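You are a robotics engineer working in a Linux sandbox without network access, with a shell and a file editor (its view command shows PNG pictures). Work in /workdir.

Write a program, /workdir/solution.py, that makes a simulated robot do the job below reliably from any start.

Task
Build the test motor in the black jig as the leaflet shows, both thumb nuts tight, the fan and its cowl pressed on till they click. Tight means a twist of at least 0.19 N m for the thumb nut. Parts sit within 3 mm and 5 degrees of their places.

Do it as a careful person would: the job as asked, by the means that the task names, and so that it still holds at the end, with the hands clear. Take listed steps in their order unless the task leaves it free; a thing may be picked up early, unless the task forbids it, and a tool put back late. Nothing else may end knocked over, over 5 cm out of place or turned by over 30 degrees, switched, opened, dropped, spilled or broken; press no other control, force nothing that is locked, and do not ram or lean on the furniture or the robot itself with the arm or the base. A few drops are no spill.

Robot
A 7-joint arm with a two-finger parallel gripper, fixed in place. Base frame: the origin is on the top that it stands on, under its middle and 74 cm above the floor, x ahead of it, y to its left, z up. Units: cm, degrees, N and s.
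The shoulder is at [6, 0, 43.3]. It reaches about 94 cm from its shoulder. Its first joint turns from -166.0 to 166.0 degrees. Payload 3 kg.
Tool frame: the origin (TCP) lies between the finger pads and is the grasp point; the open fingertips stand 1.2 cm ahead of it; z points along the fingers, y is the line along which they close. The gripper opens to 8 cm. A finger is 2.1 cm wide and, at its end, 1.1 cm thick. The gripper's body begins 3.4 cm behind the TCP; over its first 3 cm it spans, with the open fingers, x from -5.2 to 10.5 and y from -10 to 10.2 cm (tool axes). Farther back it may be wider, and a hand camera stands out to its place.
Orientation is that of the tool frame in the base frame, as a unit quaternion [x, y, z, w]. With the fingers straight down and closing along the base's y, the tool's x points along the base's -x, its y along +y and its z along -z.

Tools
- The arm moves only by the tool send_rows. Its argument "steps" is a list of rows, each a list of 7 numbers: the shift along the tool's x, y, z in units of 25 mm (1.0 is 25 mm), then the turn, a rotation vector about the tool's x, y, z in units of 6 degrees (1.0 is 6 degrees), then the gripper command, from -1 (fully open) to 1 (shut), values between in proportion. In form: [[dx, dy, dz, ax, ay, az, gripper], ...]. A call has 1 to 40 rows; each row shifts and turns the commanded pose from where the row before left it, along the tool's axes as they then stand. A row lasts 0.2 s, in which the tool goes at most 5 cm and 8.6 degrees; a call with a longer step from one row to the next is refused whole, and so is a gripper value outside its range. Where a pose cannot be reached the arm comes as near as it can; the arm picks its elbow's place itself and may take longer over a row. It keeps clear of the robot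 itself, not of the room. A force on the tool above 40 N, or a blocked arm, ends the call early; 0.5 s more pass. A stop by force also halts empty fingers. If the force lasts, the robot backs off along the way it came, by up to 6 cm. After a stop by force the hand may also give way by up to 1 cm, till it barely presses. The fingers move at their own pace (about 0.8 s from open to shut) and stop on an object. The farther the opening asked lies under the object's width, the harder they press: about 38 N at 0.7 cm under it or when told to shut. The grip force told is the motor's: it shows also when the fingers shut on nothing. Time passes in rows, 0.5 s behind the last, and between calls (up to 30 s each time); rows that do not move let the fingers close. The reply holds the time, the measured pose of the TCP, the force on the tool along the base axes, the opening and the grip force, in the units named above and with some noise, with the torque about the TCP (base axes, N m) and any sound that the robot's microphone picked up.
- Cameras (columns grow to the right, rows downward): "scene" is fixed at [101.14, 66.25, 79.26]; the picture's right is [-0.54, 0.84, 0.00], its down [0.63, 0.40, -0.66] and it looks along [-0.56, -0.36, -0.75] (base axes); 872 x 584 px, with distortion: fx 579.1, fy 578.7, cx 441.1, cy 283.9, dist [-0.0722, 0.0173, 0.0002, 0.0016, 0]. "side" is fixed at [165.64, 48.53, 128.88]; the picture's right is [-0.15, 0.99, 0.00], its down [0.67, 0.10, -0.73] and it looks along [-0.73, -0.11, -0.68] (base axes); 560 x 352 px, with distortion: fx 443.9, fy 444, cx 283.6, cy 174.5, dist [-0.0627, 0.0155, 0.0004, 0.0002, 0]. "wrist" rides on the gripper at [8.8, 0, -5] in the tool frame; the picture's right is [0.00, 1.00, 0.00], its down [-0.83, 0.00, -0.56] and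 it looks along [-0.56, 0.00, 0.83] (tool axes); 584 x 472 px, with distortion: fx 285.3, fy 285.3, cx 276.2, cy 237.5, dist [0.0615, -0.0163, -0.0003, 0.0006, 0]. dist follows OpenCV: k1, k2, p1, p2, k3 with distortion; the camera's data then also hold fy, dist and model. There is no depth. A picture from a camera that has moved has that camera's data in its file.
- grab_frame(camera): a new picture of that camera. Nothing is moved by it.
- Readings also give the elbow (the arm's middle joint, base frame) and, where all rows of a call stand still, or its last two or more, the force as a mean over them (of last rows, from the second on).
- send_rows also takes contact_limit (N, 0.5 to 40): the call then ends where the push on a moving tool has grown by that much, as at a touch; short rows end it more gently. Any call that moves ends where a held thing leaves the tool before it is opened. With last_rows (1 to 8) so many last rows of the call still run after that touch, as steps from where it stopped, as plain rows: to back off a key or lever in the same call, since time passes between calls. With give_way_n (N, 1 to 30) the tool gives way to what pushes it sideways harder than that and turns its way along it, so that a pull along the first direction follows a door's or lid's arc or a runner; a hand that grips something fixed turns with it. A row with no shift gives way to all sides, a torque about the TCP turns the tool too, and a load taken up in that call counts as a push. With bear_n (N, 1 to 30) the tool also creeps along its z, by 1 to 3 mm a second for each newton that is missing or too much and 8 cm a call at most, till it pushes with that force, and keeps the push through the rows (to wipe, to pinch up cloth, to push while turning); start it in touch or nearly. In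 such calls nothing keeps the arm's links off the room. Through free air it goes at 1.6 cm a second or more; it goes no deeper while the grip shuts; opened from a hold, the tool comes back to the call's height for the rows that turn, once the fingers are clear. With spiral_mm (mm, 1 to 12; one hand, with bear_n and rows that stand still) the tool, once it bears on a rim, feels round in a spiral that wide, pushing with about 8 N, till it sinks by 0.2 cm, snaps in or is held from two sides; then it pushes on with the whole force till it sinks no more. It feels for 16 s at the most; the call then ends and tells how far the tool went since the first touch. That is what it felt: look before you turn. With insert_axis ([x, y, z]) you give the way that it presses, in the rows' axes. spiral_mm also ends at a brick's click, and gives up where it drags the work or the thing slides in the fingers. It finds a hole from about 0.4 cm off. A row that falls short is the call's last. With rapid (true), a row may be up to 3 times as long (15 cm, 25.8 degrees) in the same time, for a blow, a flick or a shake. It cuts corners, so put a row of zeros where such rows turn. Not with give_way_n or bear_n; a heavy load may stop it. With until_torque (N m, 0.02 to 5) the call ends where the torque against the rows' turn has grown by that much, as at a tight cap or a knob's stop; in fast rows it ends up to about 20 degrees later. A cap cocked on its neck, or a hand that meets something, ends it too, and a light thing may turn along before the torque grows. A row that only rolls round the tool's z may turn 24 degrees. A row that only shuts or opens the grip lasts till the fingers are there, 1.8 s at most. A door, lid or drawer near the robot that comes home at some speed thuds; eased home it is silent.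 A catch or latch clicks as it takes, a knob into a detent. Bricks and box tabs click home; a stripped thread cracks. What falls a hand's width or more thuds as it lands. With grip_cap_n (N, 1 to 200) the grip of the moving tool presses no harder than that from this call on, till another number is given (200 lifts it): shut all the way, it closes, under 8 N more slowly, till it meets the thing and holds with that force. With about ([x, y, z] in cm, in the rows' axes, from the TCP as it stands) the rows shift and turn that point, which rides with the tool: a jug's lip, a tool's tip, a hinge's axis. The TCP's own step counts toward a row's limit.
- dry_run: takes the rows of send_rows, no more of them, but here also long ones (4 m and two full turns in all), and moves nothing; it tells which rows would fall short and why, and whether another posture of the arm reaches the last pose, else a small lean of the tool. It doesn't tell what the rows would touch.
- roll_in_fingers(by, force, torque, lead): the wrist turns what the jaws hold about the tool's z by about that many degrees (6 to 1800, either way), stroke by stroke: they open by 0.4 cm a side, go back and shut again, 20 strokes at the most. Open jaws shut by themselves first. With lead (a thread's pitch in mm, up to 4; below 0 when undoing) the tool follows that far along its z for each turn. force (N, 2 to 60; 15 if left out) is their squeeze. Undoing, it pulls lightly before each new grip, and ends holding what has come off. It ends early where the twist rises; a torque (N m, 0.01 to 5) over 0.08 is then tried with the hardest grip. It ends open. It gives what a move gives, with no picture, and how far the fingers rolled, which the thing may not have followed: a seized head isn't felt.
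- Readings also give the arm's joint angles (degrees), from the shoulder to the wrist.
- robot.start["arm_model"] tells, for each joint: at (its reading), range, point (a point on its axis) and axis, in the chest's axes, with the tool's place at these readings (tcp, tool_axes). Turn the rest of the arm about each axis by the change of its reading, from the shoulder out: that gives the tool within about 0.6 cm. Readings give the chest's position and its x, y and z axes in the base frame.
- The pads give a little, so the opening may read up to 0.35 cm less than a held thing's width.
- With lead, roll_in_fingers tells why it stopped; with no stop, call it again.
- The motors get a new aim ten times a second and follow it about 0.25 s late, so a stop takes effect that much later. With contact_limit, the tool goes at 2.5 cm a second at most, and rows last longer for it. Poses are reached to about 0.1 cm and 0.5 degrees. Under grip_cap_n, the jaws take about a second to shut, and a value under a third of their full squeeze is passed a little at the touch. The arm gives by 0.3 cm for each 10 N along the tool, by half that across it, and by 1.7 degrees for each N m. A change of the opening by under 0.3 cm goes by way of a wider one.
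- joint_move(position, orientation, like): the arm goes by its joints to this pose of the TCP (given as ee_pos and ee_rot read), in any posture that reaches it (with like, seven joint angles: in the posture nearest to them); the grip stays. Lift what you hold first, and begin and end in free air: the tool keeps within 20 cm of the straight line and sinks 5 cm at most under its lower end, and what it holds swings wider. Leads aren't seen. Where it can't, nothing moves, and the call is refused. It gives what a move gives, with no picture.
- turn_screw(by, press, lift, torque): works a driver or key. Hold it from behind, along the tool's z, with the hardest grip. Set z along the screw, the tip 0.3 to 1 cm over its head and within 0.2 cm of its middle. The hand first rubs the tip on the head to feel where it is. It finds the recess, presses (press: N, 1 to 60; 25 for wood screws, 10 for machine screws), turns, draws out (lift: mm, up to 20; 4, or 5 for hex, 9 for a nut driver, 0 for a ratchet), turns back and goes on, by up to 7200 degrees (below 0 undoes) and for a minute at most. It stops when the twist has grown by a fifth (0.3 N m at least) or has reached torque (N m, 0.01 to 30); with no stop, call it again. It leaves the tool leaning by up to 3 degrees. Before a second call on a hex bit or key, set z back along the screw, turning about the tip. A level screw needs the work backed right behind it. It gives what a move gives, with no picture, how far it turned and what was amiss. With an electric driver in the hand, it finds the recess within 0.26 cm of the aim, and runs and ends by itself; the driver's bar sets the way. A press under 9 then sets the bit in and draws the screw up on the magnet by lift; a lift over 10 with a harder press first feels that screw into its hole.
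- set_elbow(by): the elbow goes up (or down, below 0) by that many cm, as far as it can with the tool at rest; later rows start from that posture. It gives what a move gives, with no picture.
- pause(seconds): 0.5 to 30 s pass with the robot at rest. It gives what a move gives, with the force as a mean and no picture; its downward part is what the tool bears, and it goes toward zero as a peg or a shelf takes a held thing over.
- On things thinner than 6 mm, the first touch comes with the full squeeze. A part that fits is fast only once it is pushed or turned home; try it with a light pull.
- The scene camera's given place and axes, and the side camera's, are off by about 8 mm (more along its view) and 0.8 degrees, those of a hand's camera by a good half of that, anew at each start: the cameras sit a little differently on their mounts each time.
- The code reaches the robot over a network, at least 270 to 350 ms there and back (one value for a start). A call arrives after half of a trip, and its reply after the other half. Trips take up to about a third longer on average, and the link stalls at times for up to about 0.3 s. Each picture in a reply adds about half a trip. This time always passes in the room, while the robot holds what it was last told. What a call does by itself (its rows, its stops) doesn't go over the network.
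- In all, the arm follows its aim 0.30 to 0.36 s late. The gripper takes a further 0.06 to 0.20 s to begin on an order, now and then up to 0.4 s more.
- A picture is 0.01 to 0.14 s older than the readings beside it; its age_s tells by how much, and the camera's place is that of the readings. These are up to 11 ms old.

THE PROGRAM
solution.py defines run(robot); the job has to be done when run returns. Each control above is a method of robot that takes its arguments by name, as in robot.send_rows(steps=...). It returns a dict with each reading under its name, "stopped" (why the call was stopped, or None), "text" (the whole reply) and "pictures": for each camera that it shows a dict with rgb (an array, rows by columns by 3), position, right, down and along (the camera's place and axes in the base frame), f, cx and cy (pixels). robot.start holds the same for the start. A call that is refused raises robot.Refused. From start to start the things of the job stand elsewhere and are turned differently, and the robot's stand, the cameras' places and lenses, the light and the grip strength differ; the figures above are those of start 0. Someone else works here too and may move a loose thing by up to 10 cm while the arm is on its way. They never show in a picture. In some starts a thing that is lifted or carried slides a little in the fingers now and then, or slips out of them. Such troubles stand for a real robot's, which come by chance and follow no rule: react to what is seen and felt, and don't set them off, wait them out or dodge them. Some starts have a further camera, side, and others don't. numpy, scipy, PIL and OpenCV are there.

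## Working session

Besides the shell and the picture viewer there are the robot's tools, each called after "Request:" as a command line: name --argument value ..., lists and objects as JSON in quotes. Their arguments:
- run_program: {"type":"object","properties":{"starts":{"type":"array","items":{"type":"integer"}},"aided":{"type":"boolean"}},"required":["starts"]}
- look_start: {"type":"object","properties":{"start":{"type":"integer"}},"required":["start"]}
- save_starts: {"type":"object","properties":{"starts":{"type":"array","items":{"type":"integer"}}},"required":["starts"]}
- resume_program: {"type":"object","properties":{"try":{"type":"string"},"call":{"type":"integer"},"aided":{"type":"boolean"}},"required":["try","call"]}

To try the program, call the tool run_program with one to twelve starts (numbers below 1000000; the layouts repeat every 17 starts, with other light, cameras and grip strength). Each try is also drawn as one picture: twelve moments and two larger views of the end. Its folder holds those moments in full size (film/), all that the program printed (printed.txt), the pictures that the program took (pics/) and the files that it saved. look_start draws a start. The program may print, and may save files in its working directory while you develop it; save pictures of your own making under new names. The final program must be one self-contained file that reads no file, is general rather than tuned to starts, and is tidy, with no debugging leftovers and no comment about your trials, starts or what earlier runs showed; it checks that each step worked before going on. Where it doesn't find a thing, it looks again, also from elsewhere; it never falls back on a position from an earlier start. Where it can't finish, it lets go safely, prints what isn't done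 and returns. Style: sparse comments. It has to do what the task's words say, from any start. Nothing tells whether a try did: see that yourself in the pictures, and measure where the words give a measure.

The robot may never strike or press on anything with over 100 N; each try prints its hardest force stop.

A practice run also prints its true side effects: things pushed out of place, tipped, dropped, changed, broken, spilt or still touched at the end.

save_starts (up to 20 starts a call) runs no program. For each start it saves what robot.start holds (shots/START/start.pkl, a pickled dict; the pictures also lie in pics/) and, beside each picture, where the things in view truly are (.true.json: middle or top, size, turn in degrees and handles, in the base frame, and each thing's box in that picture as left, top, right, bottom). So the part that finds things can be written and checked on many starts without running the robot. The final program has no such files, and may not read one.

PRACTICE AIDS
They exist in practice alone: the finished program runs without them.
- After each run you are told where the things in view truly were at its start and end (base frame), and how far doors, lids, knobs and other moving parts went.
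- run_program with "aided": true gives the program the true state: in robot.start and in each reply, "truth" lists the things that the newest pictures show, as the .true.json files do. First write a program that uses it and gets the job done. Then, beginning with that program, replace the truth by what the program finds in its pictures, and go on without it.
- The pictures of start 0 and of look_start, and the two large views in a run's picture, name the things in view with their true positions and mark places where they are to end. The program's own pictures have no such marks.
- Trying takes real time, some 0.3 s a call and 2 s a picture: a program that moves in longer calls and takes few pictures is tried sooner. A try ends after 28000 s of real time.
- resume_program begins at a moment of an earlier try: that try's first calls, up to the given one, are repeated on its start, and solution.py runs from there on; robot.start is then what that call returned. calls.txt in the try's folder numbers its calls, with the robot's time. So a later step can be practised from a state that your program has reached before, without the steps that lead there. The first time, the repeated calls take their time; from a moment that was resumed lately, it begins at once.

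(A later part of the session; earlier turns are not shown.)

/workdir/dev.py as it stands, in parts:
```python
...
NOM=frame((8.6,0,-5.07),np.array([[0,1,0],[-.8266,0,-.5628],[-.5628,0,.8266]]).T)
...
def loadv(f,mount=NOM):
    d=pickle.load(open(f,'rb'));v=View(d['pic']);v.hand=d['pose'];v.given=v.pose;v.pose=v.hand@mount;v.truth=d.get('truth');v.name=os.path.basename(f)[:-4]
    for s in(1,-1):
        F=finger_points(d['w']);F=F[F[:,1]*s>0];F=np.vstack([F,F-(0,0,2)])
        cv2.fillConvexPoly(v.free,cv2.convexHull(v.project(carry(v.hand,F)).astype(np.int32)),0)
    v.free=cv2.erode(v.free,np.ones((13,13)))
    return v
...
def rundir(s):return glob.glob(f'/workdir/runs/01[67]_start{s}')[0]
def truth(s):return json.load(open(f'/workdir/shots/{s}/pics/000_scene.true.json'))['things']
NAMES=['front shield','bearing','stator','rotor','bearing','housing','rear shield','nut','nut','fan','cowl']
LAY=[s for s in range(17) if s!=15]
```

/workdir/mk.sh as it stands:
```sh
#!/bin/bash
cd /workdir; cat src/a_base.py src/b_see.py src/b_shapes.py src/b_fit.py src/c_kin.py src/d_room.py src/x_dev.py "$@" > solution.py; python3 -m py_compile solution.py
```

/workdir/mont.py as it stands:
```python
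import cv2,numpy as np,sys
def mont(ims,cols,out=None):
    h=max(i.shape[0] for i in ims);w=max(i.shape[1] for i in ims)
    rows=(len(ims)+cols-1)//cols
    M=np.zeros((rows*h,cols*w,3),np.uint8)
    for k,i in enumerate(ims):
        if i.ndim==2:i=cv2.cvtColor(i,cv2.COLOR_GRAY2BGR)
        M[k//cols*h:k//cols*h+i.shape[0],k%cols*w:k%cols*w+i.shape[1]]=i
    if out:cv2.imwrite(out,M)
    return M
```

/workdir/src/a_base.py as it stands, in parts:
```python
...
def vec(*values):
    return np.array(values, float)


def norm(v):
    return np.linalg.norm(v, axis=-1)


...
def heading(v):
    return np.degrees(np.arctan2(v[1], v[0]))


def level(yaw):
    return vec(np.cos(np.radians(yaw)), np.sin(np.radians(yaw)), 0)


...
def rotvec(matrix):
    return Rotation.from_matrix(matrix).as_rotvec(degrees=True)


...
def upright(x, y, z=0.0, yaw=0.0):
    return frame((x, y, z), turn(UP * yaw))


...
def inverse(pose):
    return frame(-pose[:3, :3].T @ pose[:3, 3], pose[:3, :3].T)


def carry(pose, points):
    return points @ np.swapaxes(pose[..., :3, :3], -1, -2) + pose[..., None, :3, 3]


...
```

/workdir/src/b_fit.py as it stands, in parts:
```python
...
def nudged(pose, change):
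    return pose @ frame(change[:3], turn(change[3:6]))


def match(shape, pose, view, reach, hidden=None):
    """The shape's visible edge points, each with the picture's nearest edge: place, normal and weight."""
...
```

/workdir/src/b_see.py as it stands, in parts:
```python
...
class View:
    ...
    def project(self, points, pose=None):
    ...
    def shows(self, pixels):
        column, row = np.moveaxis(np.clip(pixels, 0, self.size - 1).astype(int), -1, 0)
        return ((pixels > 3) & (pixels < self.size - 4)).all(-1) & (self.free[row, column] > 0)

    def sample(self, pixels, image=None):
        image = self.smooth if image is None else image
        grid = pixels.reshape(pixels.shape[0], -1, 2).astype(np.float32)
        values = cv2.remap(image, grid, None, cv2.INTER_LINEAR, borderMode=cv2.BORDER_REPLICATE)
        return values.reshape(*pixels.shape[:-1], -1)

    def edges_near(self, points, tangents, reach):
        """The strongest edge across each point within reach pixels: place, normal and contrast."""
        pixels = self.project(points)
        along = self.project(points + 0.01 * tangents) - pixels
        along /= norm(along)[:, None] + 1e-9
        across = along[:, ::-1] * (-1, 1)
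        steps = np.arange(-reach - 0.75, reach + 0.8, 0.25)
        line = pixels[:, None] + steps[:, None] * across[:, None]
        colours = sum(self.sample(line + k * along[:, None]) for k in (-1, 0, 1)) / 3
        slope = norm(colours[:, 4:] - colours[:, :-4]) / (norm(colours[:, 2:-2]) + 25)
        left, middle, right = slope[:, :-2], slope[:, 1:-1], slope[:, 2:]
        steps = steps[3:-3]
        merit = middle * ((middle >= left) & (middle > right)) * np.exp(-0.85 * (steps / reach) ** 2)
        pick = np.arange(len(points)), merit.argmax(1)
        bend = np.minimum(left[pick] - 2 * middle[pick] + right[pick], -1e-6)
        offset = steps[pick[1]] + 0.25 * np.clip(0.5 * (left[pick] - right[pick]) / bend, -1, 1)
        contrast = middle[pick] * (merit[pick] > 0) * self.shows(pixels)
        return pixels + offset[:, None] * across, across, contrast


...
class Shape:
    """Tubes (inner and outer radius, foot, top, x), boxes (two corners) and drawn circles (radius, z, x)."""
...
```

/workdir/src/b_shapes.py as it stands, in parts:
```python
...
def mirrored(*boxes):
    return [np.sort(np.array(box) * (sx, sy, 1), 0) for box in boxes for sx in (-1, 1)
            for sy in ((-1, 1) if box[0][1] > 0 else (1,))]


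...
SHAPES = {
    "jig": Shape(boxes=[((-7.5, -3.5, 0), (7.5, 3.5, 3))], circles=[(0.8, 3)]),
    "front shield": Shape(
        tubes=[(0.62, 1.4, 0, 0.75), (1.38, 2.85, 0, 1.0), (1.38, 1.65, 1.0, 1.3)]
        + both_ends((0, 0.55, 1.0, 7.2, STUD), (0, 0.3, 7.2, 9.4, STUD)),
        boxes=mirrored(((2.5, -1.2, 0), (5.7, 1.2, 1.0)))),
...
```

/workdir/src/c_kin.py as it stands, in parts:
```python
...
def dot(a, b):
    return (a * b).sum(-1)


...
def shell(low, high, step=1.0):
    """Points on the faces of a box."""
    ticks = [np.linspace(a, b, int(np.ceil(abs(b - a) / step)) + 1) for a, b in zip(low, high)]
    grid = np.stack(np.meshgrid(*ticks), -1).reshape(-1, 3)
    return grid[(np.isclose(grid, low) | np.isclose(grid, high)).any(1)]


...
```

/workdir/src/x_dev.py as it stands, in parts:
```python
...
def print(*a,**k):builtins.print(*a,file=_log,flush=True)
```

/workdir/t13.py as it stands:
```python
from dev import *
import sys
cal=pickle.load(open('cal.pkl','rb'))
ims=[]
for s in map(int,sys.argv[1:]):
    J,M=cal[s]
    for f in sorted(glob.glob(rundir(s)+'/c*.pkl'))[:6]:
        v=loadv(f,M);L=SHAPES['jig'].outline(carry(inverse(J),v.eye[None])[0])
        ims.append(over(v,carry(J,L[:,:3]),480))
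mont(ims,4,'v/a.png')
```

View /workdir/v/a.png

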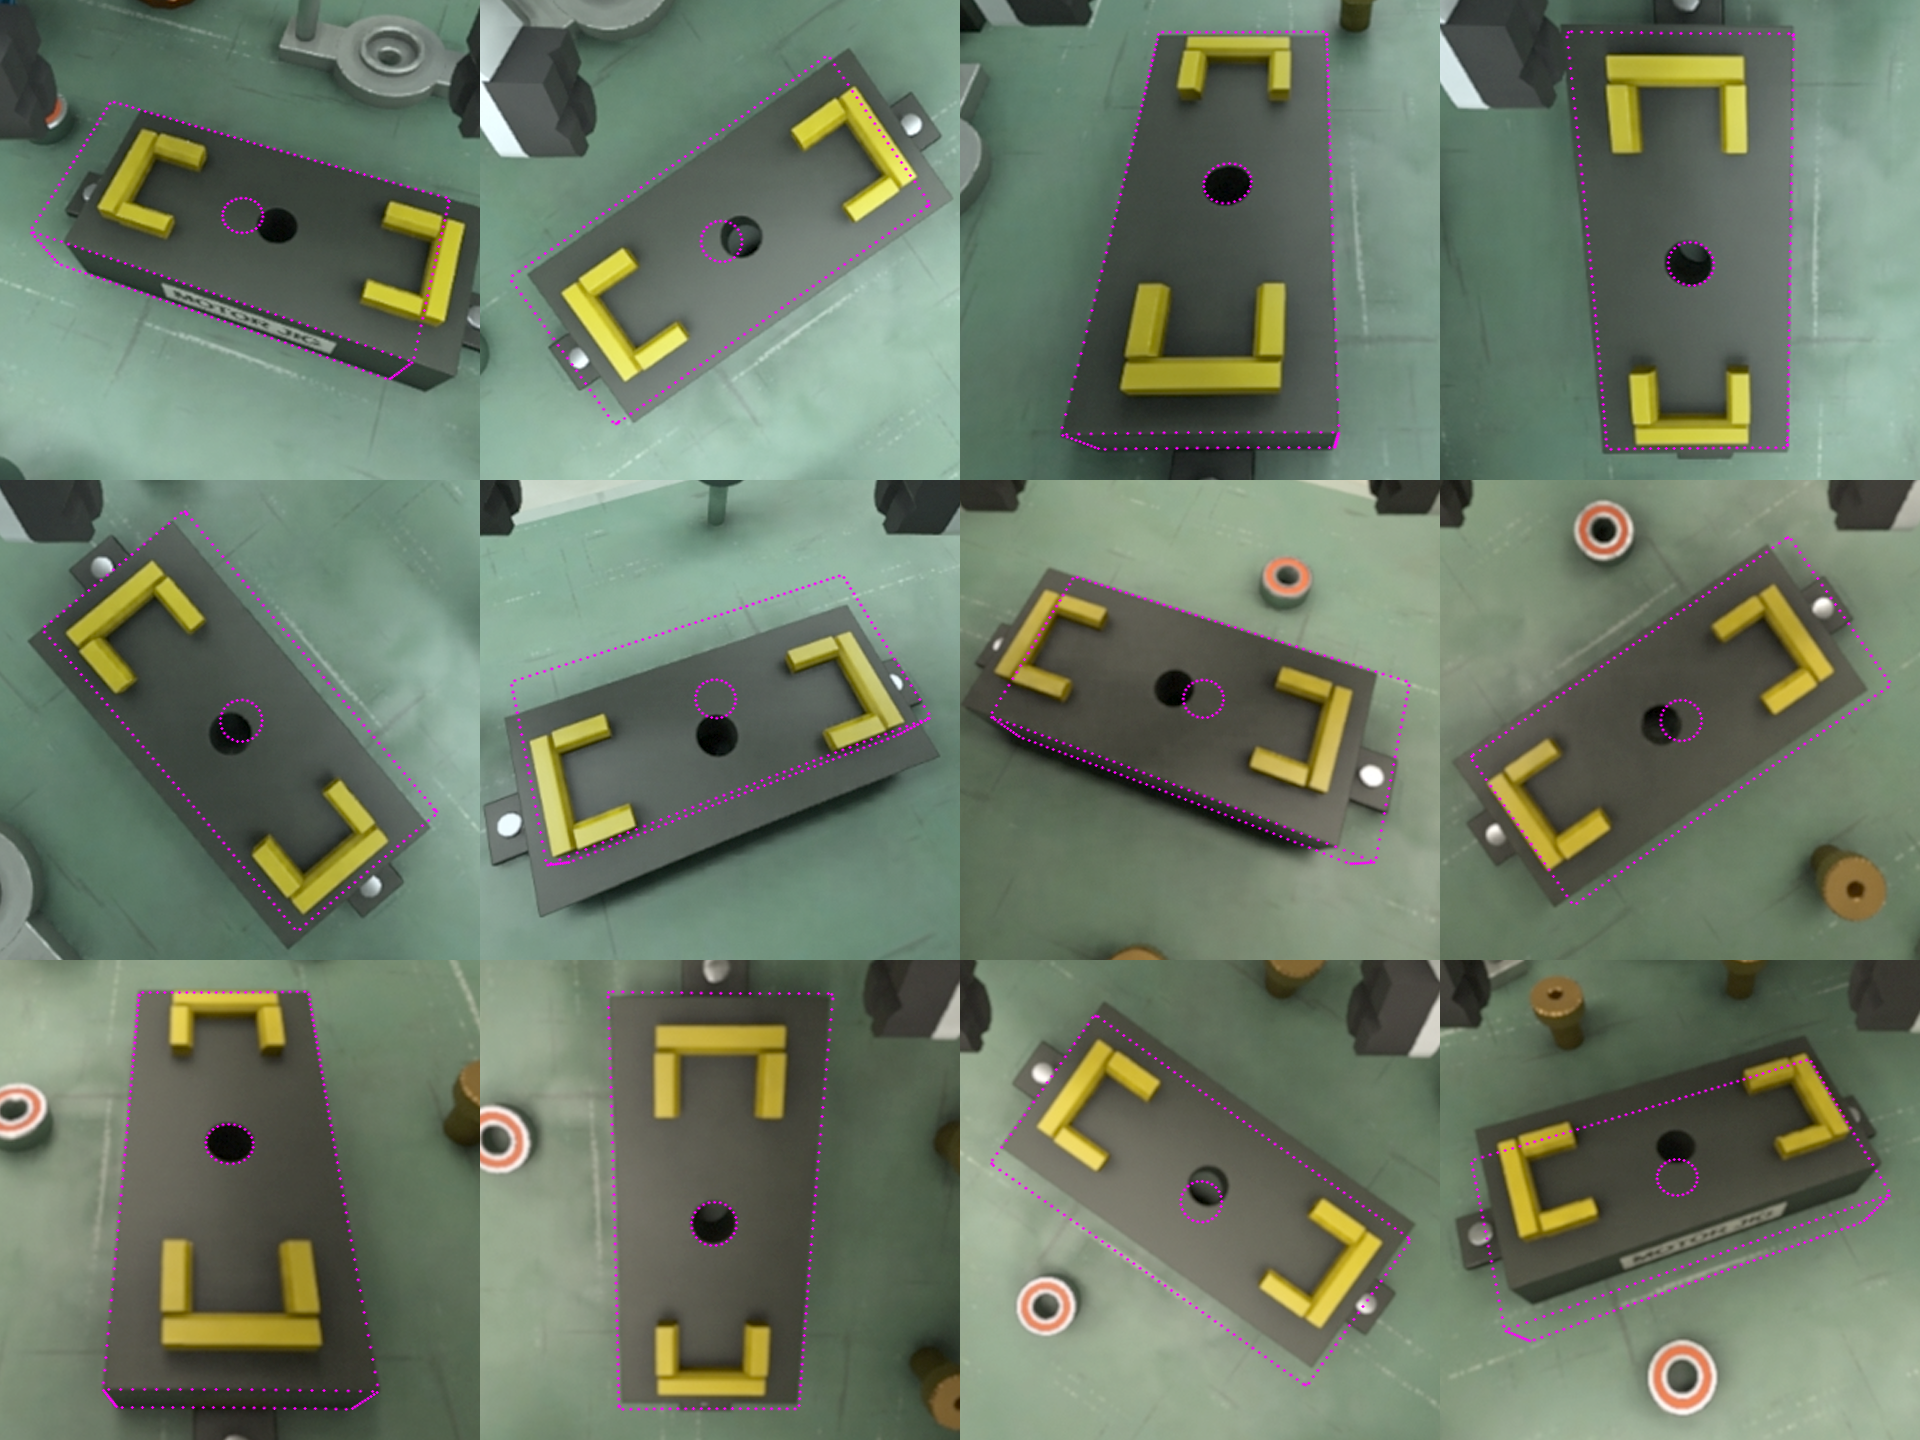

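```bash
cd /workdir && cat > t12.py <<'E'
from dev import *
jigs=pickle.load(open('jigs.pkl','rb'));out={}
G=Shape(boxes=mirrored(((5.7,-2.1,3),(6.7,2.1,3.7)),((3.6,1.25,3),(5.7,2.1,3.7)),((7.5,-1.4,0),(10.5,1.4,.4))))
def vec6(M):return np.r_[M[:3,3],rotvec(inverse(NOM)[:3,:3]@M[:3,:3])]
def ortho(v,origin,size,z,s,img=None):
    X,Y=np.meshgrid(np.arange(size[0]*s)/s-size[0]/2,np.arange(size[1]*s)/s-size[1]/2)
    P=carry(origin,np.c_[X.ravel(),Y.ravel(),X.ravel()*0+z]);u=v.project(P).reshape(*X.shape,2)
    return v.sample(u,img)*v.shows(u)[...,None],P.reshape(*X.shape,3)
def findjig(v,J):
    o,P=ortho(v,J,(30,24),3.6,4)
    r,g,b=np.moveaxis(o,-1,0)+8
    yel=np.clip((np.minimum(r,g*1.15)/b-1.3)/.5,0,1)*(g>.68*r)*(r>.85*g)
    best=(-9,)
    x,y=np.meshgrid(np.arange(-30,31)/4,np.arange(-30,31)/4)
    for a in range(-10,11,2):
        u,w=abs(x*level(a)[0]+y*level(a)[1]),abs(-x*level(a)[1]+y*level(a)[0])
        gd=((u>5.8)&(u<6.7)&(w<2.1))|((u>3.6)&(u<6.7)&(w>1.3)&(w<2.1))
        sc=cv2.filter2D(yel.astype(np.float32),-1,(gd/gd.sum()).astype(np.float32))
        k=np.unravel_index(sc.argmax(),sc.shape)
        if sc[k]>best[0]:best=(sc[k],P[k],a)
    return upright(*best[1][:2],0,heading(J[:3,0])+best[2]),best[0]
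corners=shell((-7.5,-3.5,3),(7.5,3.5,3),7.5)
for s in LAY:
    t=time.time()
    V=[loadv(f) for f in sorted(glob.glob(rundir(s)+'/*.pkl'))];S=[v for v in V if v.name[0]=='s'];C=[v for v in V if v.name[0]=='c']
    J=upright(*jigs[s][:2],0,jigs[s][2]);M=NOM
    seen=[];sups=[]
    for v in C:
        Jv,sc=findjig(v,J);Jv,sup,_=fit(SHAPES['jig'],Jv,[v],(.5,.5,.5,1,1,2),(8,6,4,3,2),[(G,Jv)]);seen.append(v.project(carry(Jv,corners)));sups.append((round(float(sc),2),round(sup,2)))
    def res(x):
        return np.concatenate([(v.project(carry(J@upright(x[0],x[1],0,x[2]),corners),v.hand@nudged(NOM,x[3:]))-u).ravel() for v,u in zip(C,seen)])
    r=least_squares(res,np.zeros(9),loss='soft_l1');x=r.x;J=J@upright(x[0],x[1],0,x[2]);M=nudged(NOM,x[3:])
    def cal(V,J,M,re):
        for v in V:v.pose=v.hand@M
        for r in re:
            J,sup,d=fit(SHAPES['jig'],J,V,(1,1,0,0,0,2),r,[(G,J)],(.4,.4,.4,.6,.6,.6));M=M@d
        return J,M,sup
    J2,M2,s2=cal(C,J,M,[(3,2,1.5)])
    J3,M3,s3=cal(V,J2,M2,[(2,1.5)])
    print(s,J3[:2,3],round(heading(J3[:3,0]),2),vec6(M3).round(2),'0',(vec6(M)-vec6(M3)).round(2),'C',(vec6(M2)-vec6(M3)).round(2),round(s2,2),round(s3,2),round(time.time()-t,1),min(a for a,b in sups),min(b for a,b in sups),len(C));out[s]=(J3,M3)
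pickle.dump(out,open('cal.pkl','wb'))
E
python3 t12.py
```

```text
0 [39.587 31.134] 44.98 [ 7.86  0.22 -5.   -0.31  0.09  0.06] 0 [ 0.   -0.01 -0.    0.01 -0.01  0.32] C [-0.01  0.01 -0.02  0.06 -0.02  0.12] 0.74 0.68 1.4 0.97 0.81 7
1 [49.998 15.994] 0.03 [ 8.03 -0.41 -5.06  0.12  0.39 -0.26] 0 [ 0.03 -0.05  0.03 -0.16  0.19 -0.37] C [-0.01 -0.03 -0.03  0.08  0.11 -0.25] 0.74 0.69 1.5 0.98 0.67 7
2 [50.014 -4.039] 1.26 [ 8.6  -0.14 -4.62 -0.18  0.57 -1.39] 0 [-0.08 -0.03 -0.08  0.34  0.11 -0.18] C [-0.09 -0.1  -0.06  0.34  0.33 -0.34] 0.52 0.33 1.4 0.97 0.42 7
3 [50.003  3.984] -0.44 [ 9.28 -0.21 -5.58  0.16 -0.19  0.47] 0 [-0.07 -0.03 -0.02  0.2   0.07  0.19] C [-0.06  0.01 -0.02  0.18 -0.04  0.28] 0.59 0.47 1.1 0.78 0.53 7
4 [31.114 25.438] 44.69 [ 9.12 -0.11 -5.25 -0.09 -0.57 -0.06] 0 [-0.03 -0.01  0.04 -0.05  0.03  0.71] C [-0.04 -0.02 -0.02  0.16  0.03  0.37] 0.56 0.5 1.2 0.94 0.63 7
5 [38.149 32.501] 44.69 [ 9.   -0.15 -5.25 -0.54 -0.13  0.47] 0 [-0.05 -0.    0.    0.06 -0.   -0.15] C [-0.   -0.01  0.02 -0.02  0.03  0.44] 0.6 0.53 1.2 0.95 0.56 7
6 [45.    -1.004] 0.07 [ 8.41  0.14 -5.2  -0.27 -0.08  0.08] 0 [-0.03 -0.01 -0.02  0.11  0.03 -0.32] C [-0.06  0.04 -0.03  0.21 -0.1  -0.35] 0.79 0.66 1.2 0.96 0.81 7
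7 [50.032 -3.98 ] -1.28 [ 9.3   0.23 -5.3   0.07 -0.23  0.96] 0 [ 0.02  0.11  0.01 -0.06 -0.3   0.22] C [-0.06  0.13 -0.06  0.23 -0.4   0.42] 0.63 0.42 1.3 0.85 0.7 7
8 [49.948  5.99 ] -0.71 [ 8.57 -0.15 -4.5  -0.63  0.07  0.66] 0 [-0.11  0.07 -0.02  0.33 -0.21 -0.07] C [-0.07  0.11 -0.01  0.21 -0.34  0.48] 0.83 0.63 1.2 0.97 0.78 7
9 [50.03  -3.993] -0.08 [ 8.97 -0.42 -4.89  0.41 -0.03  0.12] 0 [-0.09  0.01 -0.07  0.35 -0.   -0.26] C [-0.1   0.02 -0.11  0.42 -0.08  0.01] 0.56 0.48 1.1 0.86 0.52 7
10 [ 31.136 -39.61 ] 134.79 [ 9.6  -0.31 -5.24 -0.06  0.08  0.58] 0 [-0.03  0.08 -0.    0.04 -0.24  0.26] C [-0.02  0.05 -0.01  0.07 -0.16  0.11] 0.81 0.71 1.1 0.79 0.8 7
11 [ 39.6   -16.947] 135.48 [ 7.91 -0.21 -4.8  -0.14  0.39  0.04] 0 [-0.08  0.09 -0.08  0.38 -0.32 -0.02] C [-0.06  0.04 -0.04  0.23 -0.12 -0.37] 0.69 0.57 1.2 0.96 0.61 7
12 [50.011 26.024] -0.06 [ 8.31  0.25 -5.24  0.45  0.29  0.22] 0 [ 0.08  0.09  0.09 -0.34 -0.26  0.13] C [ 0.07  0.06  0.07 -0.28 -0.17 -0.07] 0.9 0.74 1.3 0.95 0.88 7
13 [38.189 32.531] 45.01 [ 8.33 -0.36 -4.65 -0.03  0.21 -0.58] 0 [-0.01 -0.02 -0.01  0.03  0.08 -0.56] C [-0.01  0.02 -0.    0.01 -0.04 -0.44] 0.76 0.64 1.4 0.97 0.72 7
14 [49.997 25.995] -0.05 [ 8.91 -0.02 -4.91 -0.19 -0.14  0.17] 0 [-0.05  0.03 -0.02  0.17 -0.11  0.06] C [-0.04  0.1  -0.01  0.11 -0.29  0.52] 0.72 0.62 1.3 0.97 0.68 7
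16 [ 32.551 -38.175] 135.22 [ 8.38 -0.12 -4.53 -0.11  0.49 -0.12] 0 [-0.13  0.15 -0.28  0.85 -0.51 -0.23] C [-0.02  0.05 -0.03  0.13 -0.19 -0.26] 0.44 0.39 1.3 0.97 0.24 7
```

```bash
cd /workdir && python3 t13.py 2 16 && cat > t14.py <<'E'
from dev import *
cal=pickle.load(open('cal.pkl','rb'))
G=Shape(boxes=mirrored(((5.7,-2.1,3),(6.7,2.1,3.7)),((3.6,1.25,3),(5.7,2.1,3.7)),((7.5,-1.4,0),(10.5,1.4,.4))))
for s in (2,7,16,12):
    J,M=cal[s]
    for f in sorted(glob.glob(rundir(s)+'/c*.pkl')):
        v=loadv(f,M);d=pickle.load(open(f,'rb'))
        Jv,sup,_=fit(SHAPES['jig'],J,[v],(.5,.5,.5,1,1,2),(4,3,2),[(G,J)])
        D=inverse(J)@Jv;E=inverse(d['pose'])@d['meas'];g=inverse(d['meas'])@v.given
        p,u,n,w=match(SHAPES['jig'],J,v,2,[(G,J)]);m=dot(v.project(carry(J,p))-u,n)
        print(s,v.name,D[:3,3].round(2),rotvec(D[:3,:3]).round(2),round(sup,2),'rms',np.sqrt((m*m*w).sum()/w.sum()).round(2),w.mean().round(2),'meas',E[:3,3].round(2),rotvec(E[:3,:3]).round(2),'given',g[:3,3].round(2),rotvec(NOM[:3,:3].T@g[:3,:3]).round(2))
E
python3 t14.py
```

```text
2 c0 [-0.03  0.04 -0.05] [0.78 0.17 0.05] 0.72 rms 0.57 0.81 meas [-0.19 -0.04  0.  ] [-0.05  0.13 -0.04] given [ 8.68 -0.11 -5.1 ] [0.07 0.04 0.  ]
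2 c1 [0.02 0.07 0.02] [ 0.4  -0.19 -0.02] 0.49 rms 0.79 0.53 meas [ 0.06 -0.11 -0.  ] [0.04 0.19 0.05] given [ 8.45  0.2  -5.2 ] [-0.11  0.11  0.  ]
2 c2 [ 0.   -0.02 -0.02] [-0.33  0.06 -0.11] 0.59 rms 0.52 0.7 meas [0.11 0.02 0.02] [ 0.11 -0.11 -0.11] given [ 8.53  0.09 -5.2 ] [ 0.09 -0.07  0.1 ]
2 c3 [-0.   -0.02  0.  ] [ 0.4  -0.08  0.21] 0.53 rms 0.85 0.61 meas [-0.04  0.08  0.02] [-0.26 -0.2   0.01] given [ 8.6   0.09 -5.2 ] [ 0.18 -0.07  0.14]
2 c4 [0.01 0.02 0.09] [ 0.15 -0.12  0.05] 0.48 rms 0.58 0.53 meas [ 0.02 -0.02  0.04] [-0.35 -0.33  0.06] given [ 8.65  0.05 -5.03] [ 0.13 -0.15 -0.18]
2 c5 [-0.02 -0.04 -0.03] [-1.11  0.73 -0.24] 0.57 rms 0.72 0.75 meas [ 0.08 -0.03  0.06] [-0.28  0.02 -0.15] given [ 8.7  -0.04 -5.19] [ 0.15 -0.08 -0.16]
2 c6 [-0.03  0.01  0.03] [0.19 0.28 0.01] 0.48 rms 0.58 0.53 meas [-0.13  0.07 -0.08] [ 0.    0.27 -0.  ] given [ 8.91 -0.15 -5.03] [-0.1  -0.09 -0.17]
7 c0 [ 0.03  0.11 -0.06] [ 0.11  0.26 -0.12] 0.78 rms 1.04 0.8 meas [0.01 0.04 0.07] [-0.34 -0.1  -0.13] given [ 8.58 -0.15 -5.11] [ 0.09  0.   -0.16]
7 c1 [ 0.01 -0.01 -0.02] [-0.05 -0.06 -0.1 ] 0.81 rms 0.35 0.84 meas [-0.06 -0.07 -0.02] [ 0.09 -0.02  0.23] given [ 8.71 -0.06 -5.14] [ 0.07  0.29 -0.2 ]
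7 c2 [-0.02  0.   -0.03] [0.37 0.27 0.15] 0.91 rms 0.6 0.93 meas [ 0.02 -0.04  0.02] [-0.11 -0.34  0.23] given [ 8.73  0.15 -5.05] [ 0.08  0.03 -0.21]
7 c3 [-0.02  0.05  0.07] [ 0.46  0.28 -0.24] 0.85 rms 0.72 0.87 meas [-0.02  0.04 -0.  ] [ 0.22 -0.2   0.06] given [ 8.61 -0.11 -4.99] [-0.04  0.12 -0.19]
7 c4 [ 0.04  0.05 -0.04] [ 0.15 -0.26 -0.02] 0.76 rms 0.72 0.77 meas [-0.08  0.01 -0.13] [-0.09 -0.09  0.16] given [ 8.71 -0.06 -5.13] [ 0.1  -0.04 -0.23]
7 c5 [ 0.   -0.09 -0.07] [-0.64 -0.15 -0.13] 0.7 rms 0.92 0.83 meas [-0.15 -0.03 -0.02] [-0.11  0.15  0.03] given [ 9.   -0.02 -4.94] [ 0.03  0.11 -0.12]
7 c6 [-0.01 -0.01  0.03] [-0.09 -0.2  -0.  ] 0.83 rms 0.4 0.86 meas [-0.02  0.08 -0.06] [0.05 0.13 0.25] given [ 8.66 -0.14 -4.98] [-0.03 -0.08 -0.07]
16 c0 [ 0.12 -0.06 -0.05] [-0.53 -0.6   0.15] 0.67 rms 0.88 0.69 meas [ 0.04 -0.06  0.09] [0.24 0.09 0.03] given [ 8.68  0.11 -5.18] [ 0.04 -0.08 -0.05]
16 c1 [0.02 0.02 0.06] [-0.02 -0.31 -0.04] 0.37 rms 0.66 0.42 meas [ 0.   -0.09  0.02] [-0.16 -0.21  0.09] given [ 8.68  0.   -5.07] [ 0.12 -0.1  -0.12]
16 c2 [-0.01  0.01 -0.02] [ 0.1  -0.08 -0.01] 0.44 rms 0.6 0.55 meas [-0.07 -0.01 -0.09] [-0.06  0.15  0.03] given [ 8.74 -0.08 -5.04] [ 0.1   0.05 -0.15]
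16 c3 [ 0.03 -0.    0.05] [-0.08 -0.22  0.01] 0.52 rms 0.64 0.57 meas [ 0.02  0.01 -0.05] [ 0.06 -0.18 -0.1 ] given [ 8.59 -0.   -5.11] [0.02 0.13 0.04]
16 c4 [-0.01 -0.06  0.04] [-0.58  0.18  0.05] 0.42 rms 0.61 0.48 meas [-0.07 -0.13 -0.03] [-0.15  0.11 -0.01] given [ 8.67  0.02 -5.09] [-0.1  -0.08  0.06]
16 c5 [-0.01  0.03 -0.05] [ 0.97  0.01 -0.13] 0.55 rms 0.59 0.68 meas [ 0.07 -0.02 -0.08] [-0.07 -0.15 -0.04] given [ 8.49 -0.06 -5.09] [ 0.12 -0.08 -0.09]
16 c6 [-0.01  0.04  0.01] [0.25 0.09 0.27] 0.44 rms 0.75 0.52 meas [-0.03 -0.04  0.03] [0.32 0.05 0.06] given [ 8.64  0.08 -4.96] [-0.05  0.01  0.15]
12 c0 [-0.    0.02 -0.01] [-0.13  0.07  0.26] 0.92 rms 0.52 0.96 meas [ 0.1  -0.01 -0.02] [-0.2  -0.06  0.11] given [ 8.59  0.01 -4.99] [-0.01  0.07  0.  ]
12 c1 [-0.01  0.    0.07] [ 0.44  0.14 -0.11] 0.89 rms 0.49 0.94 meas [-0.08 -0.07  0.12] [-0.1   0.26 -0.04] given [ 8.71  0.06 -5.09] [-0.02 -0.03  0.01]
12 c2 [-0.02  0.03  0.02] [-0.06  0.42  0.12] 0.97 rms 0.57 0.98 meas [-0.09 -0.1   0.01] [-0.  0. -0.] given [ 8.63 -0.04 -5.  ] [-0.07  0.19 -0.01]
12 c3 [-0.    0.01  0.1 ] [ 0.27  0.01 -0.14] 0.89 rms 0.55 0.91 meas [-0.04  0.17 -0.01] [ 0.22 -0.    0.02] given [ 8.65 -0.11 -5.03] [ 0.05 -0.01 -0.01]
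12 c4 [-0.03 -0.01  0.05] [-0.05 -0.24 -0.05] 0.95 rms 0.48 0.98 meas [-0.05 -0.02 -0.  ] [-0.07  0.29  0.04] given [ 8.62 -0.03 -5.14] [-0.03  0.05 -0.05]
12 c5 [ 0. -0. -0.] [-0.08 -0.29  0.12] 0.97 rms 0.27 0.98 meas [0.01 0.08 0.02] [0.05 0.13 0.04] given [ 8.55  0.02 -5.1 ] [-0.13 -0.06 -0.06]
12 c6 [ 0.   -0.01  0.03] [-0.02  0.21 -0.03] 0.9 rms 0.35 0.93 meas [-0.02 -0.05  0.04] [ 0.18  0.28 -0.19] given [ 8.69  0.24 -5.09] [-0.09  0.01  0.15]
```

View /workdir/v/a.png

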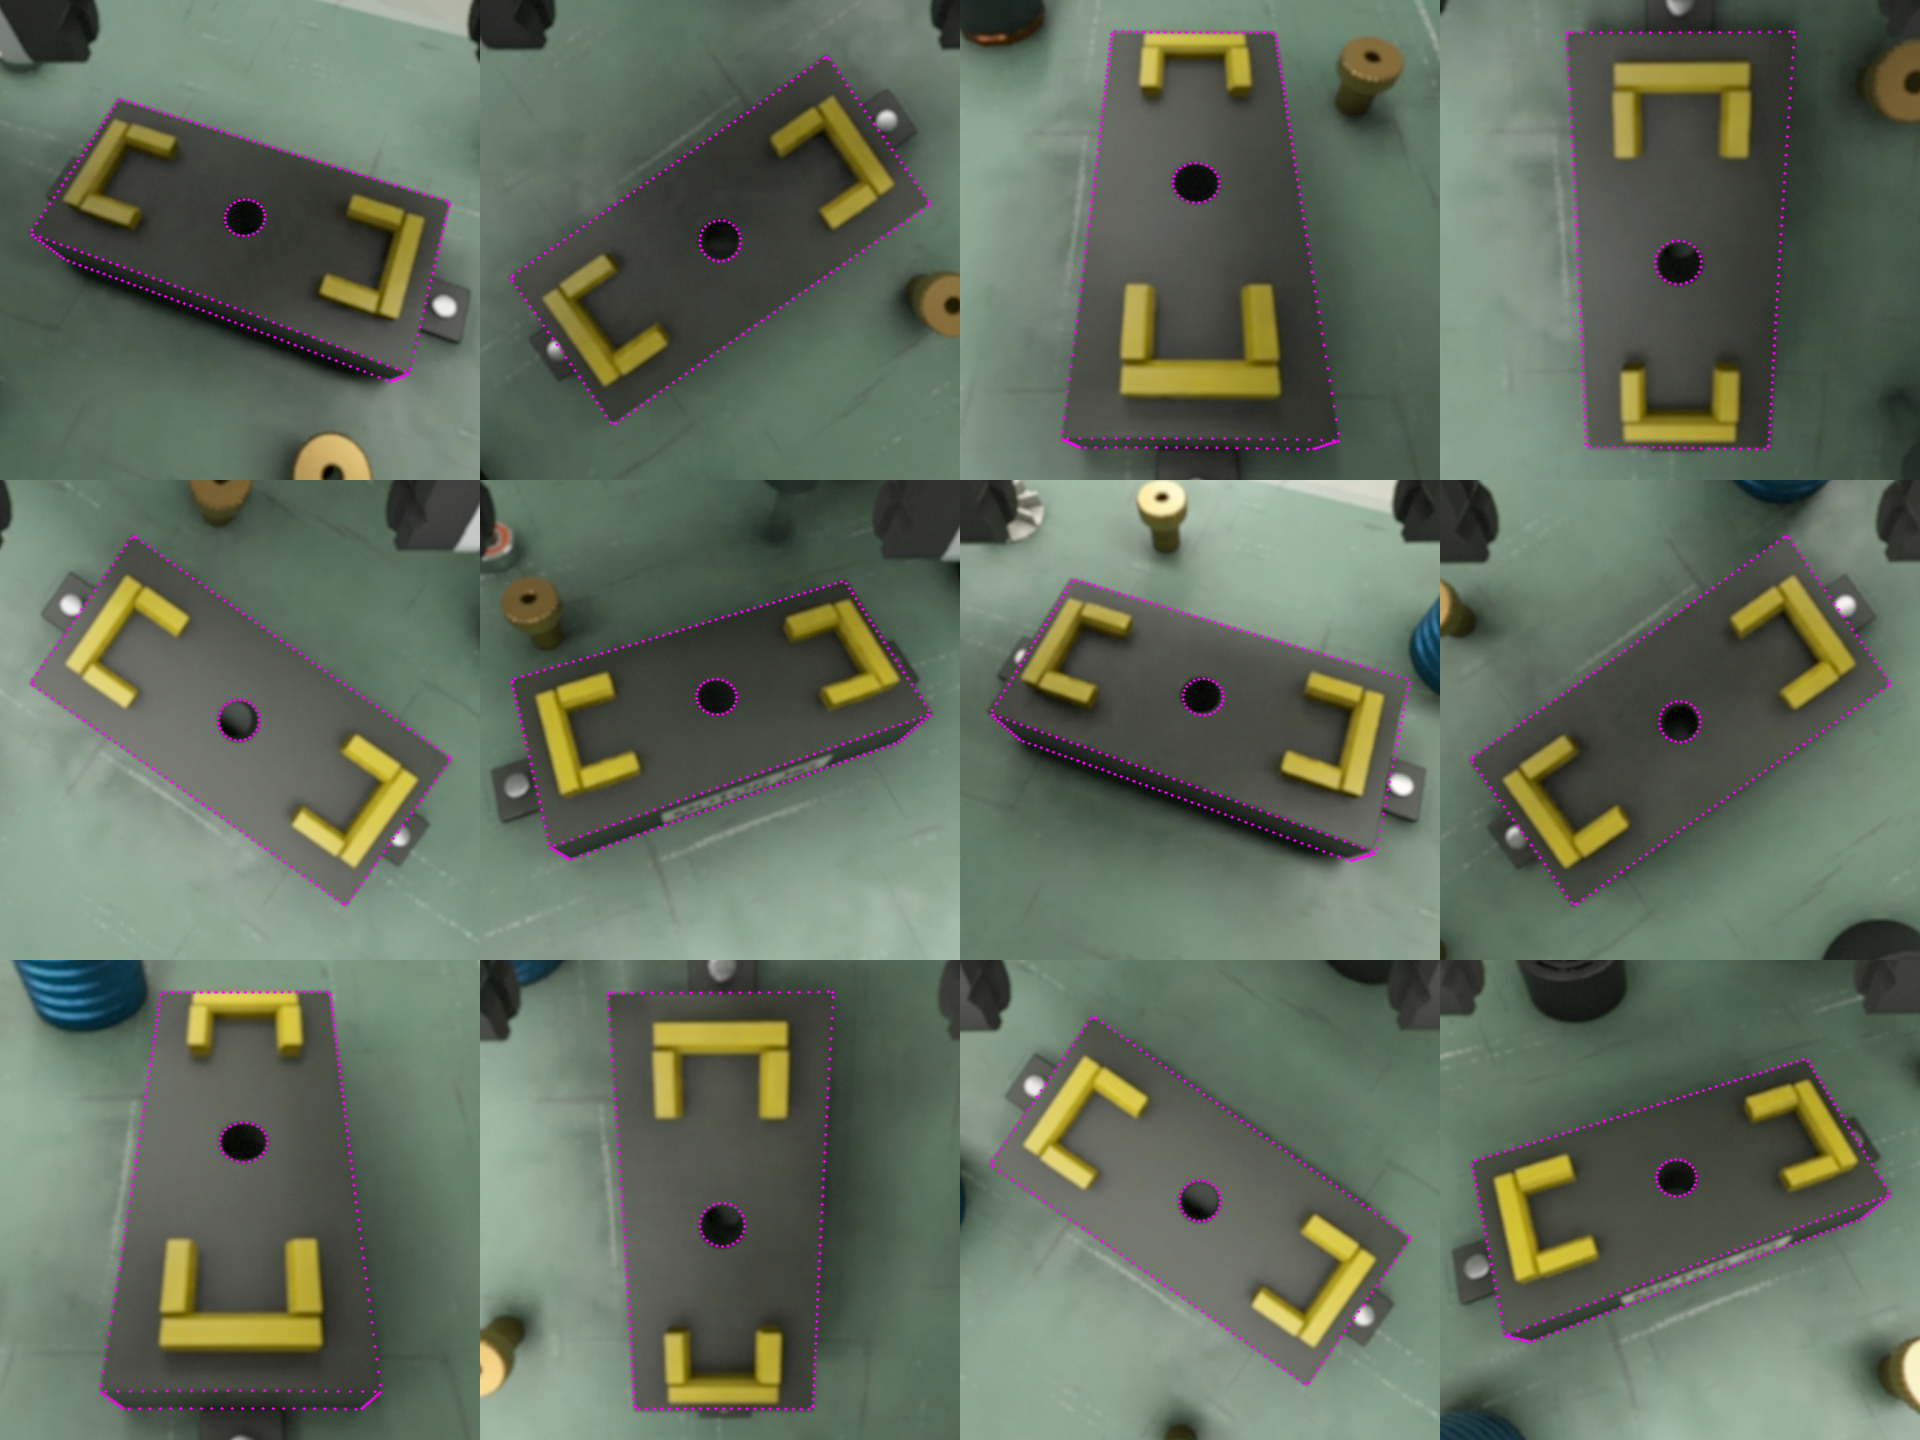

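```bash
cd /workdir && python3 - <<'E'
s=open('src/b_see.py').read()
s=s.replace("""        slope = norm(colours[:, 4:] - colours[:, :-4]) / (norm(colours[:, 2:-2]) + 25)
        left, middle, right = slope[:, :-2], slope[:, 1:-1], slope[:, 2:]
        steps = steps[3:-3]
        merit = middle * ((middle >= left) & (middle > right)) * np.exp(-0.85 * (steps / reach) ** 2)
""","""        slope = norm(colours[:, 4:] - colours[:, :-4])
        left, middle, right = slope[:, :-2], slope[:, 1:-1], slope[:, 2:]
        steps = steps[3:-3]
        contrast = middle / (norm(colours[:, 3:-3]) + 25) * ((middle >= left) & (middle > right))
        merit = contrast * np.exp(-0.85 * (steps / reach) ** 2)
""").replace("""        contrast = middle[pick] * (merit[pick] > 0) * self.shows(pixels)
        return pixels + offset[:, None] * across, across, contrast
""","""        return pixels + offset[:, None] * across, across, contrast[pick] * self.shows(pixels)
""")
open('src/b_see.py','w').write(s)
s=open('t12.py').read()
s=s.replace("    for v in C:\n","    U=[v for v in C+S if v.shows(v.project(carry(J,corners))).mean()>.8]\n    for v in U:\n").replace("zip(C,seen)","zip(U,seen)")
s=s.replace("J2,M2,s2=cal(C,J,M,[(3,2,1.5)])","J2,M2,s2=cal(U,J,M,[(3,2,1.5)])").replace("len(C))","len(U),r.fun.std().round(2))")
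open('t12.py','w').write(s)
E
python3 t12.py
```

```text
0 [39.594 31.126] 45.0 [ 7.86  0.2  -4.96 -0.35  0.1   0.09] 0 [-0.02 -0.01 -0.01  0.07 -0.01  0.07] C [-0.03  0.   -0.02  0.12  0.01 -0.07] 0.73 0.72 1.5 0.97 0.7 11 0.53
1 [50.006 16.001] -0.01 [ 7.99 -0.4  -5.03  0.19  0.34 -0.2 ] 0 [-0.01  0.03 -0.02  0.02 -0.08  0.13] C [-0.04  0.   -0.05  0.18 -0.    0.13] 0.74 0.74 1.7 0.98 0.66 11 0.62
2 [50.    -3.988] -0.03 [ 8.45 -0.04 -4.61  0.26  0.25 -0.05] 0 [ 0.04  0.02 -0.05 -0.04 -0.04  0.22] C [ 0.   -0.   -0.01  0.02 -0.    0.18] 0.54 0.5 1.6 0.97 0.4 11 1.19
3 [50.007  3.984] -0.2 [ 9.29 -0.25 -5.54  0.07 -0.07  0.24] 0 [-0.05  0.01  0.    0.1  -0.05  0.06] C [-0.   -0.    0.01 -0.   -0.    0.  ] 0.58 0.52 1.6 0.78 0.48 11 0.49
4 [31.123 25.45 ] 44.92 [ 9.05 -0.14 -5.21 -0.03 -0.48 -0.29] 0 [-0.01 -0.01 -0.02  0.04  0.03 -0.03] C [ 0.01 -0.01 -0.01  0.04  0.01 -0.01] 0.61 0.55 1.7 0.94 0.65 11 0.61
5 [38.142 32.502] 45.0 [ 8.98 -0.17 -5.22 -0.5  -0.09  0.2 ] 0 [-0.05  0.01 -0.04  0.13 -0.05  0.22] C [-0.   -0.    0.   -0.    0.01  0.07] 0.62 0.59 1.6 0.95 0.57 11 0.54
6 [44.985 -1.01 ] -0.12 [ 8.41  0.11 -5.2  -0.26  0.04  0.28] 0 [-0.01 -0.   -0.01  0.03 -0.02 -0.1 ] C [-0.02  0.02 -0.03  0.07 -0.06 -0.01] 0.75 0.7 1.6 0.96 0.69 11 0.43
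7 [49.999 -3.981] 0.02 [ 9.32  0.2  -5.24 -0.02 -0.13 -0.34] 0 [ 0.01 -0.04 -0.02 -0.01  0.11 -0.14] C [-0.02 -0.03 -0.03  0.06  0.08 -0.09] 0.65 0.62 1.5 0.85 0.67 11 0.51
8 [49.988  5.988] -0.12 [ 8.5  -0.23 -4.49 -0.47  0.33  0.07] 0 [-0.03  0.04 -0.01  0.1  -0.1   0.07] C [-0.01  0.01 -0.02  0.07 -0.03  0.08] 0.76 0.72 1.6 0.97 0.71 11 0.49
9 [50.038 -3.988] -0.18 [ 9.02 -0.37 -4.79  0.15 -0.16  0.19] 0 [-0.03 -0.02 -0.03  0.15  0.08 -0.06] C [-0.03 -0.03 -0.04  0.14  0.08  0.08] 0.57 0.56 1.5 0.86 0.5 11 0.52
10 [ 31.14  -39.611] 134.75 [ 9.59 -0.31 -5.22 -0.05  0.11  0.65] 0 [-0.05  0.03 -0.01  0.11 -0.12 -0.04] C [ 0.01  0.01  0.   -0.   -0.03  0.29] 0.73 0.69 1.4 0.79 0.78 11 0.54
11 [ 39.614 -16.951] 135.17 [ 7.98 -0.16 -4.74 -0.39  0.23  0.3 ] 0 [ 0.01 -0.03 -0.    0.03  0.06 -0.08] C [-0.03 -0.03 -0.02  0.1   0.08 -0.09] 0.7 0.69 1.5 0.96 0.59 11 0.69
12 [50.008 26.027] -0.01 [ 8.3   0.28 -5.23  0.47  0.21  0.16] 0 [-0.02  0.02 -0.02  0.06 -0.03 -0.08] C [-0.    0.04 -0.01  0.02 -0.13 -0.15] 0.75 0.7 1.4 0.95 0.8 11 0.53
13 [38.182 32.534] 44.88 [ 8.28 -0.35 -4.68  0.17  0.15 -0.43] 0 [-0.    0.04 -0.01  0.04 -0.1   0.19] C [-0.01  0.01 -0.01  0.06 -0.03  0.11] 0.67 0.67 1.4 0.97 0.64 11 0.63
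14 [49.999 26.006] -0.05 [ 8.88 -0.02 -4.89 -0.12 -0.15  0.11] 0 [ 0.01 -0.    0.01 -0.04  0.    0.1 ] C [ 0.02  0.    0.01 -0.06 -0.01  0.09] 0.74 0.68 1.6 0.97 0.7 11 0.43
16 [ 32.557 -38.172] 135.04 [ 8.38 -0.09 -4.45 -0.22  0.4   0.05] 0 [ 0.13  0.   -0.06 -0.16 -0.03  0.04] C [ 0.01 -0.01 -0.02  0.02  0.02  0.04] 0.46 0.45 1.6 0.97 0.24 11 2.03
```

```bash
cd /workdir
cat > t15.py <<'E'
from dev import *
cal=pickle.load(open('cal.pkl','rb'))
rows=[]
for s in LAY[::2]+[5,7]:
    J,M=cal[s];V=[loadv(f,M) for f in sorted(glob.glob(rundir(s)+'/s*.pkl'))]
    row=[]
    for t,n in zip(truth(s),NAMES):
        c=vec(*t['centre']);W=[v for v in V if v.shows(v.project(c[None]))[0]]
        W.sort(key=lambda v:norm((v.eye-c)[:2]))
        for v in (W[:1]+W[-1:] if W else [V[0],V[0]]):
            u=v.project(c[None])[0];r=(max(t['size'])/2+1.2)*285/norm(v.eye-c);k=44/r
            row.append(cv2.warpAffine(np.ascontiguousarray(v.rgb[...,::-1]),np.array([[-k,0,44+k*u[0]],[0,-k,44+k*u[1]]]),(88,88),flags=cv2.INTER_CUBIC))
    rows.append(np.hstack(row))
cv2.imwrite('v/a.png',np.vstack(rows))
print([t['name'] for t in truth(0)])
E
python3 t15.py
```

```text
['front end shield', 'ball bearing', 'wound stator', 'motor rotor', 'ball bearing', 'housing ring', 'rear end shield', 'thumb nut', 'thumb nut', 'cooling fan', 'fan cowl']
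```

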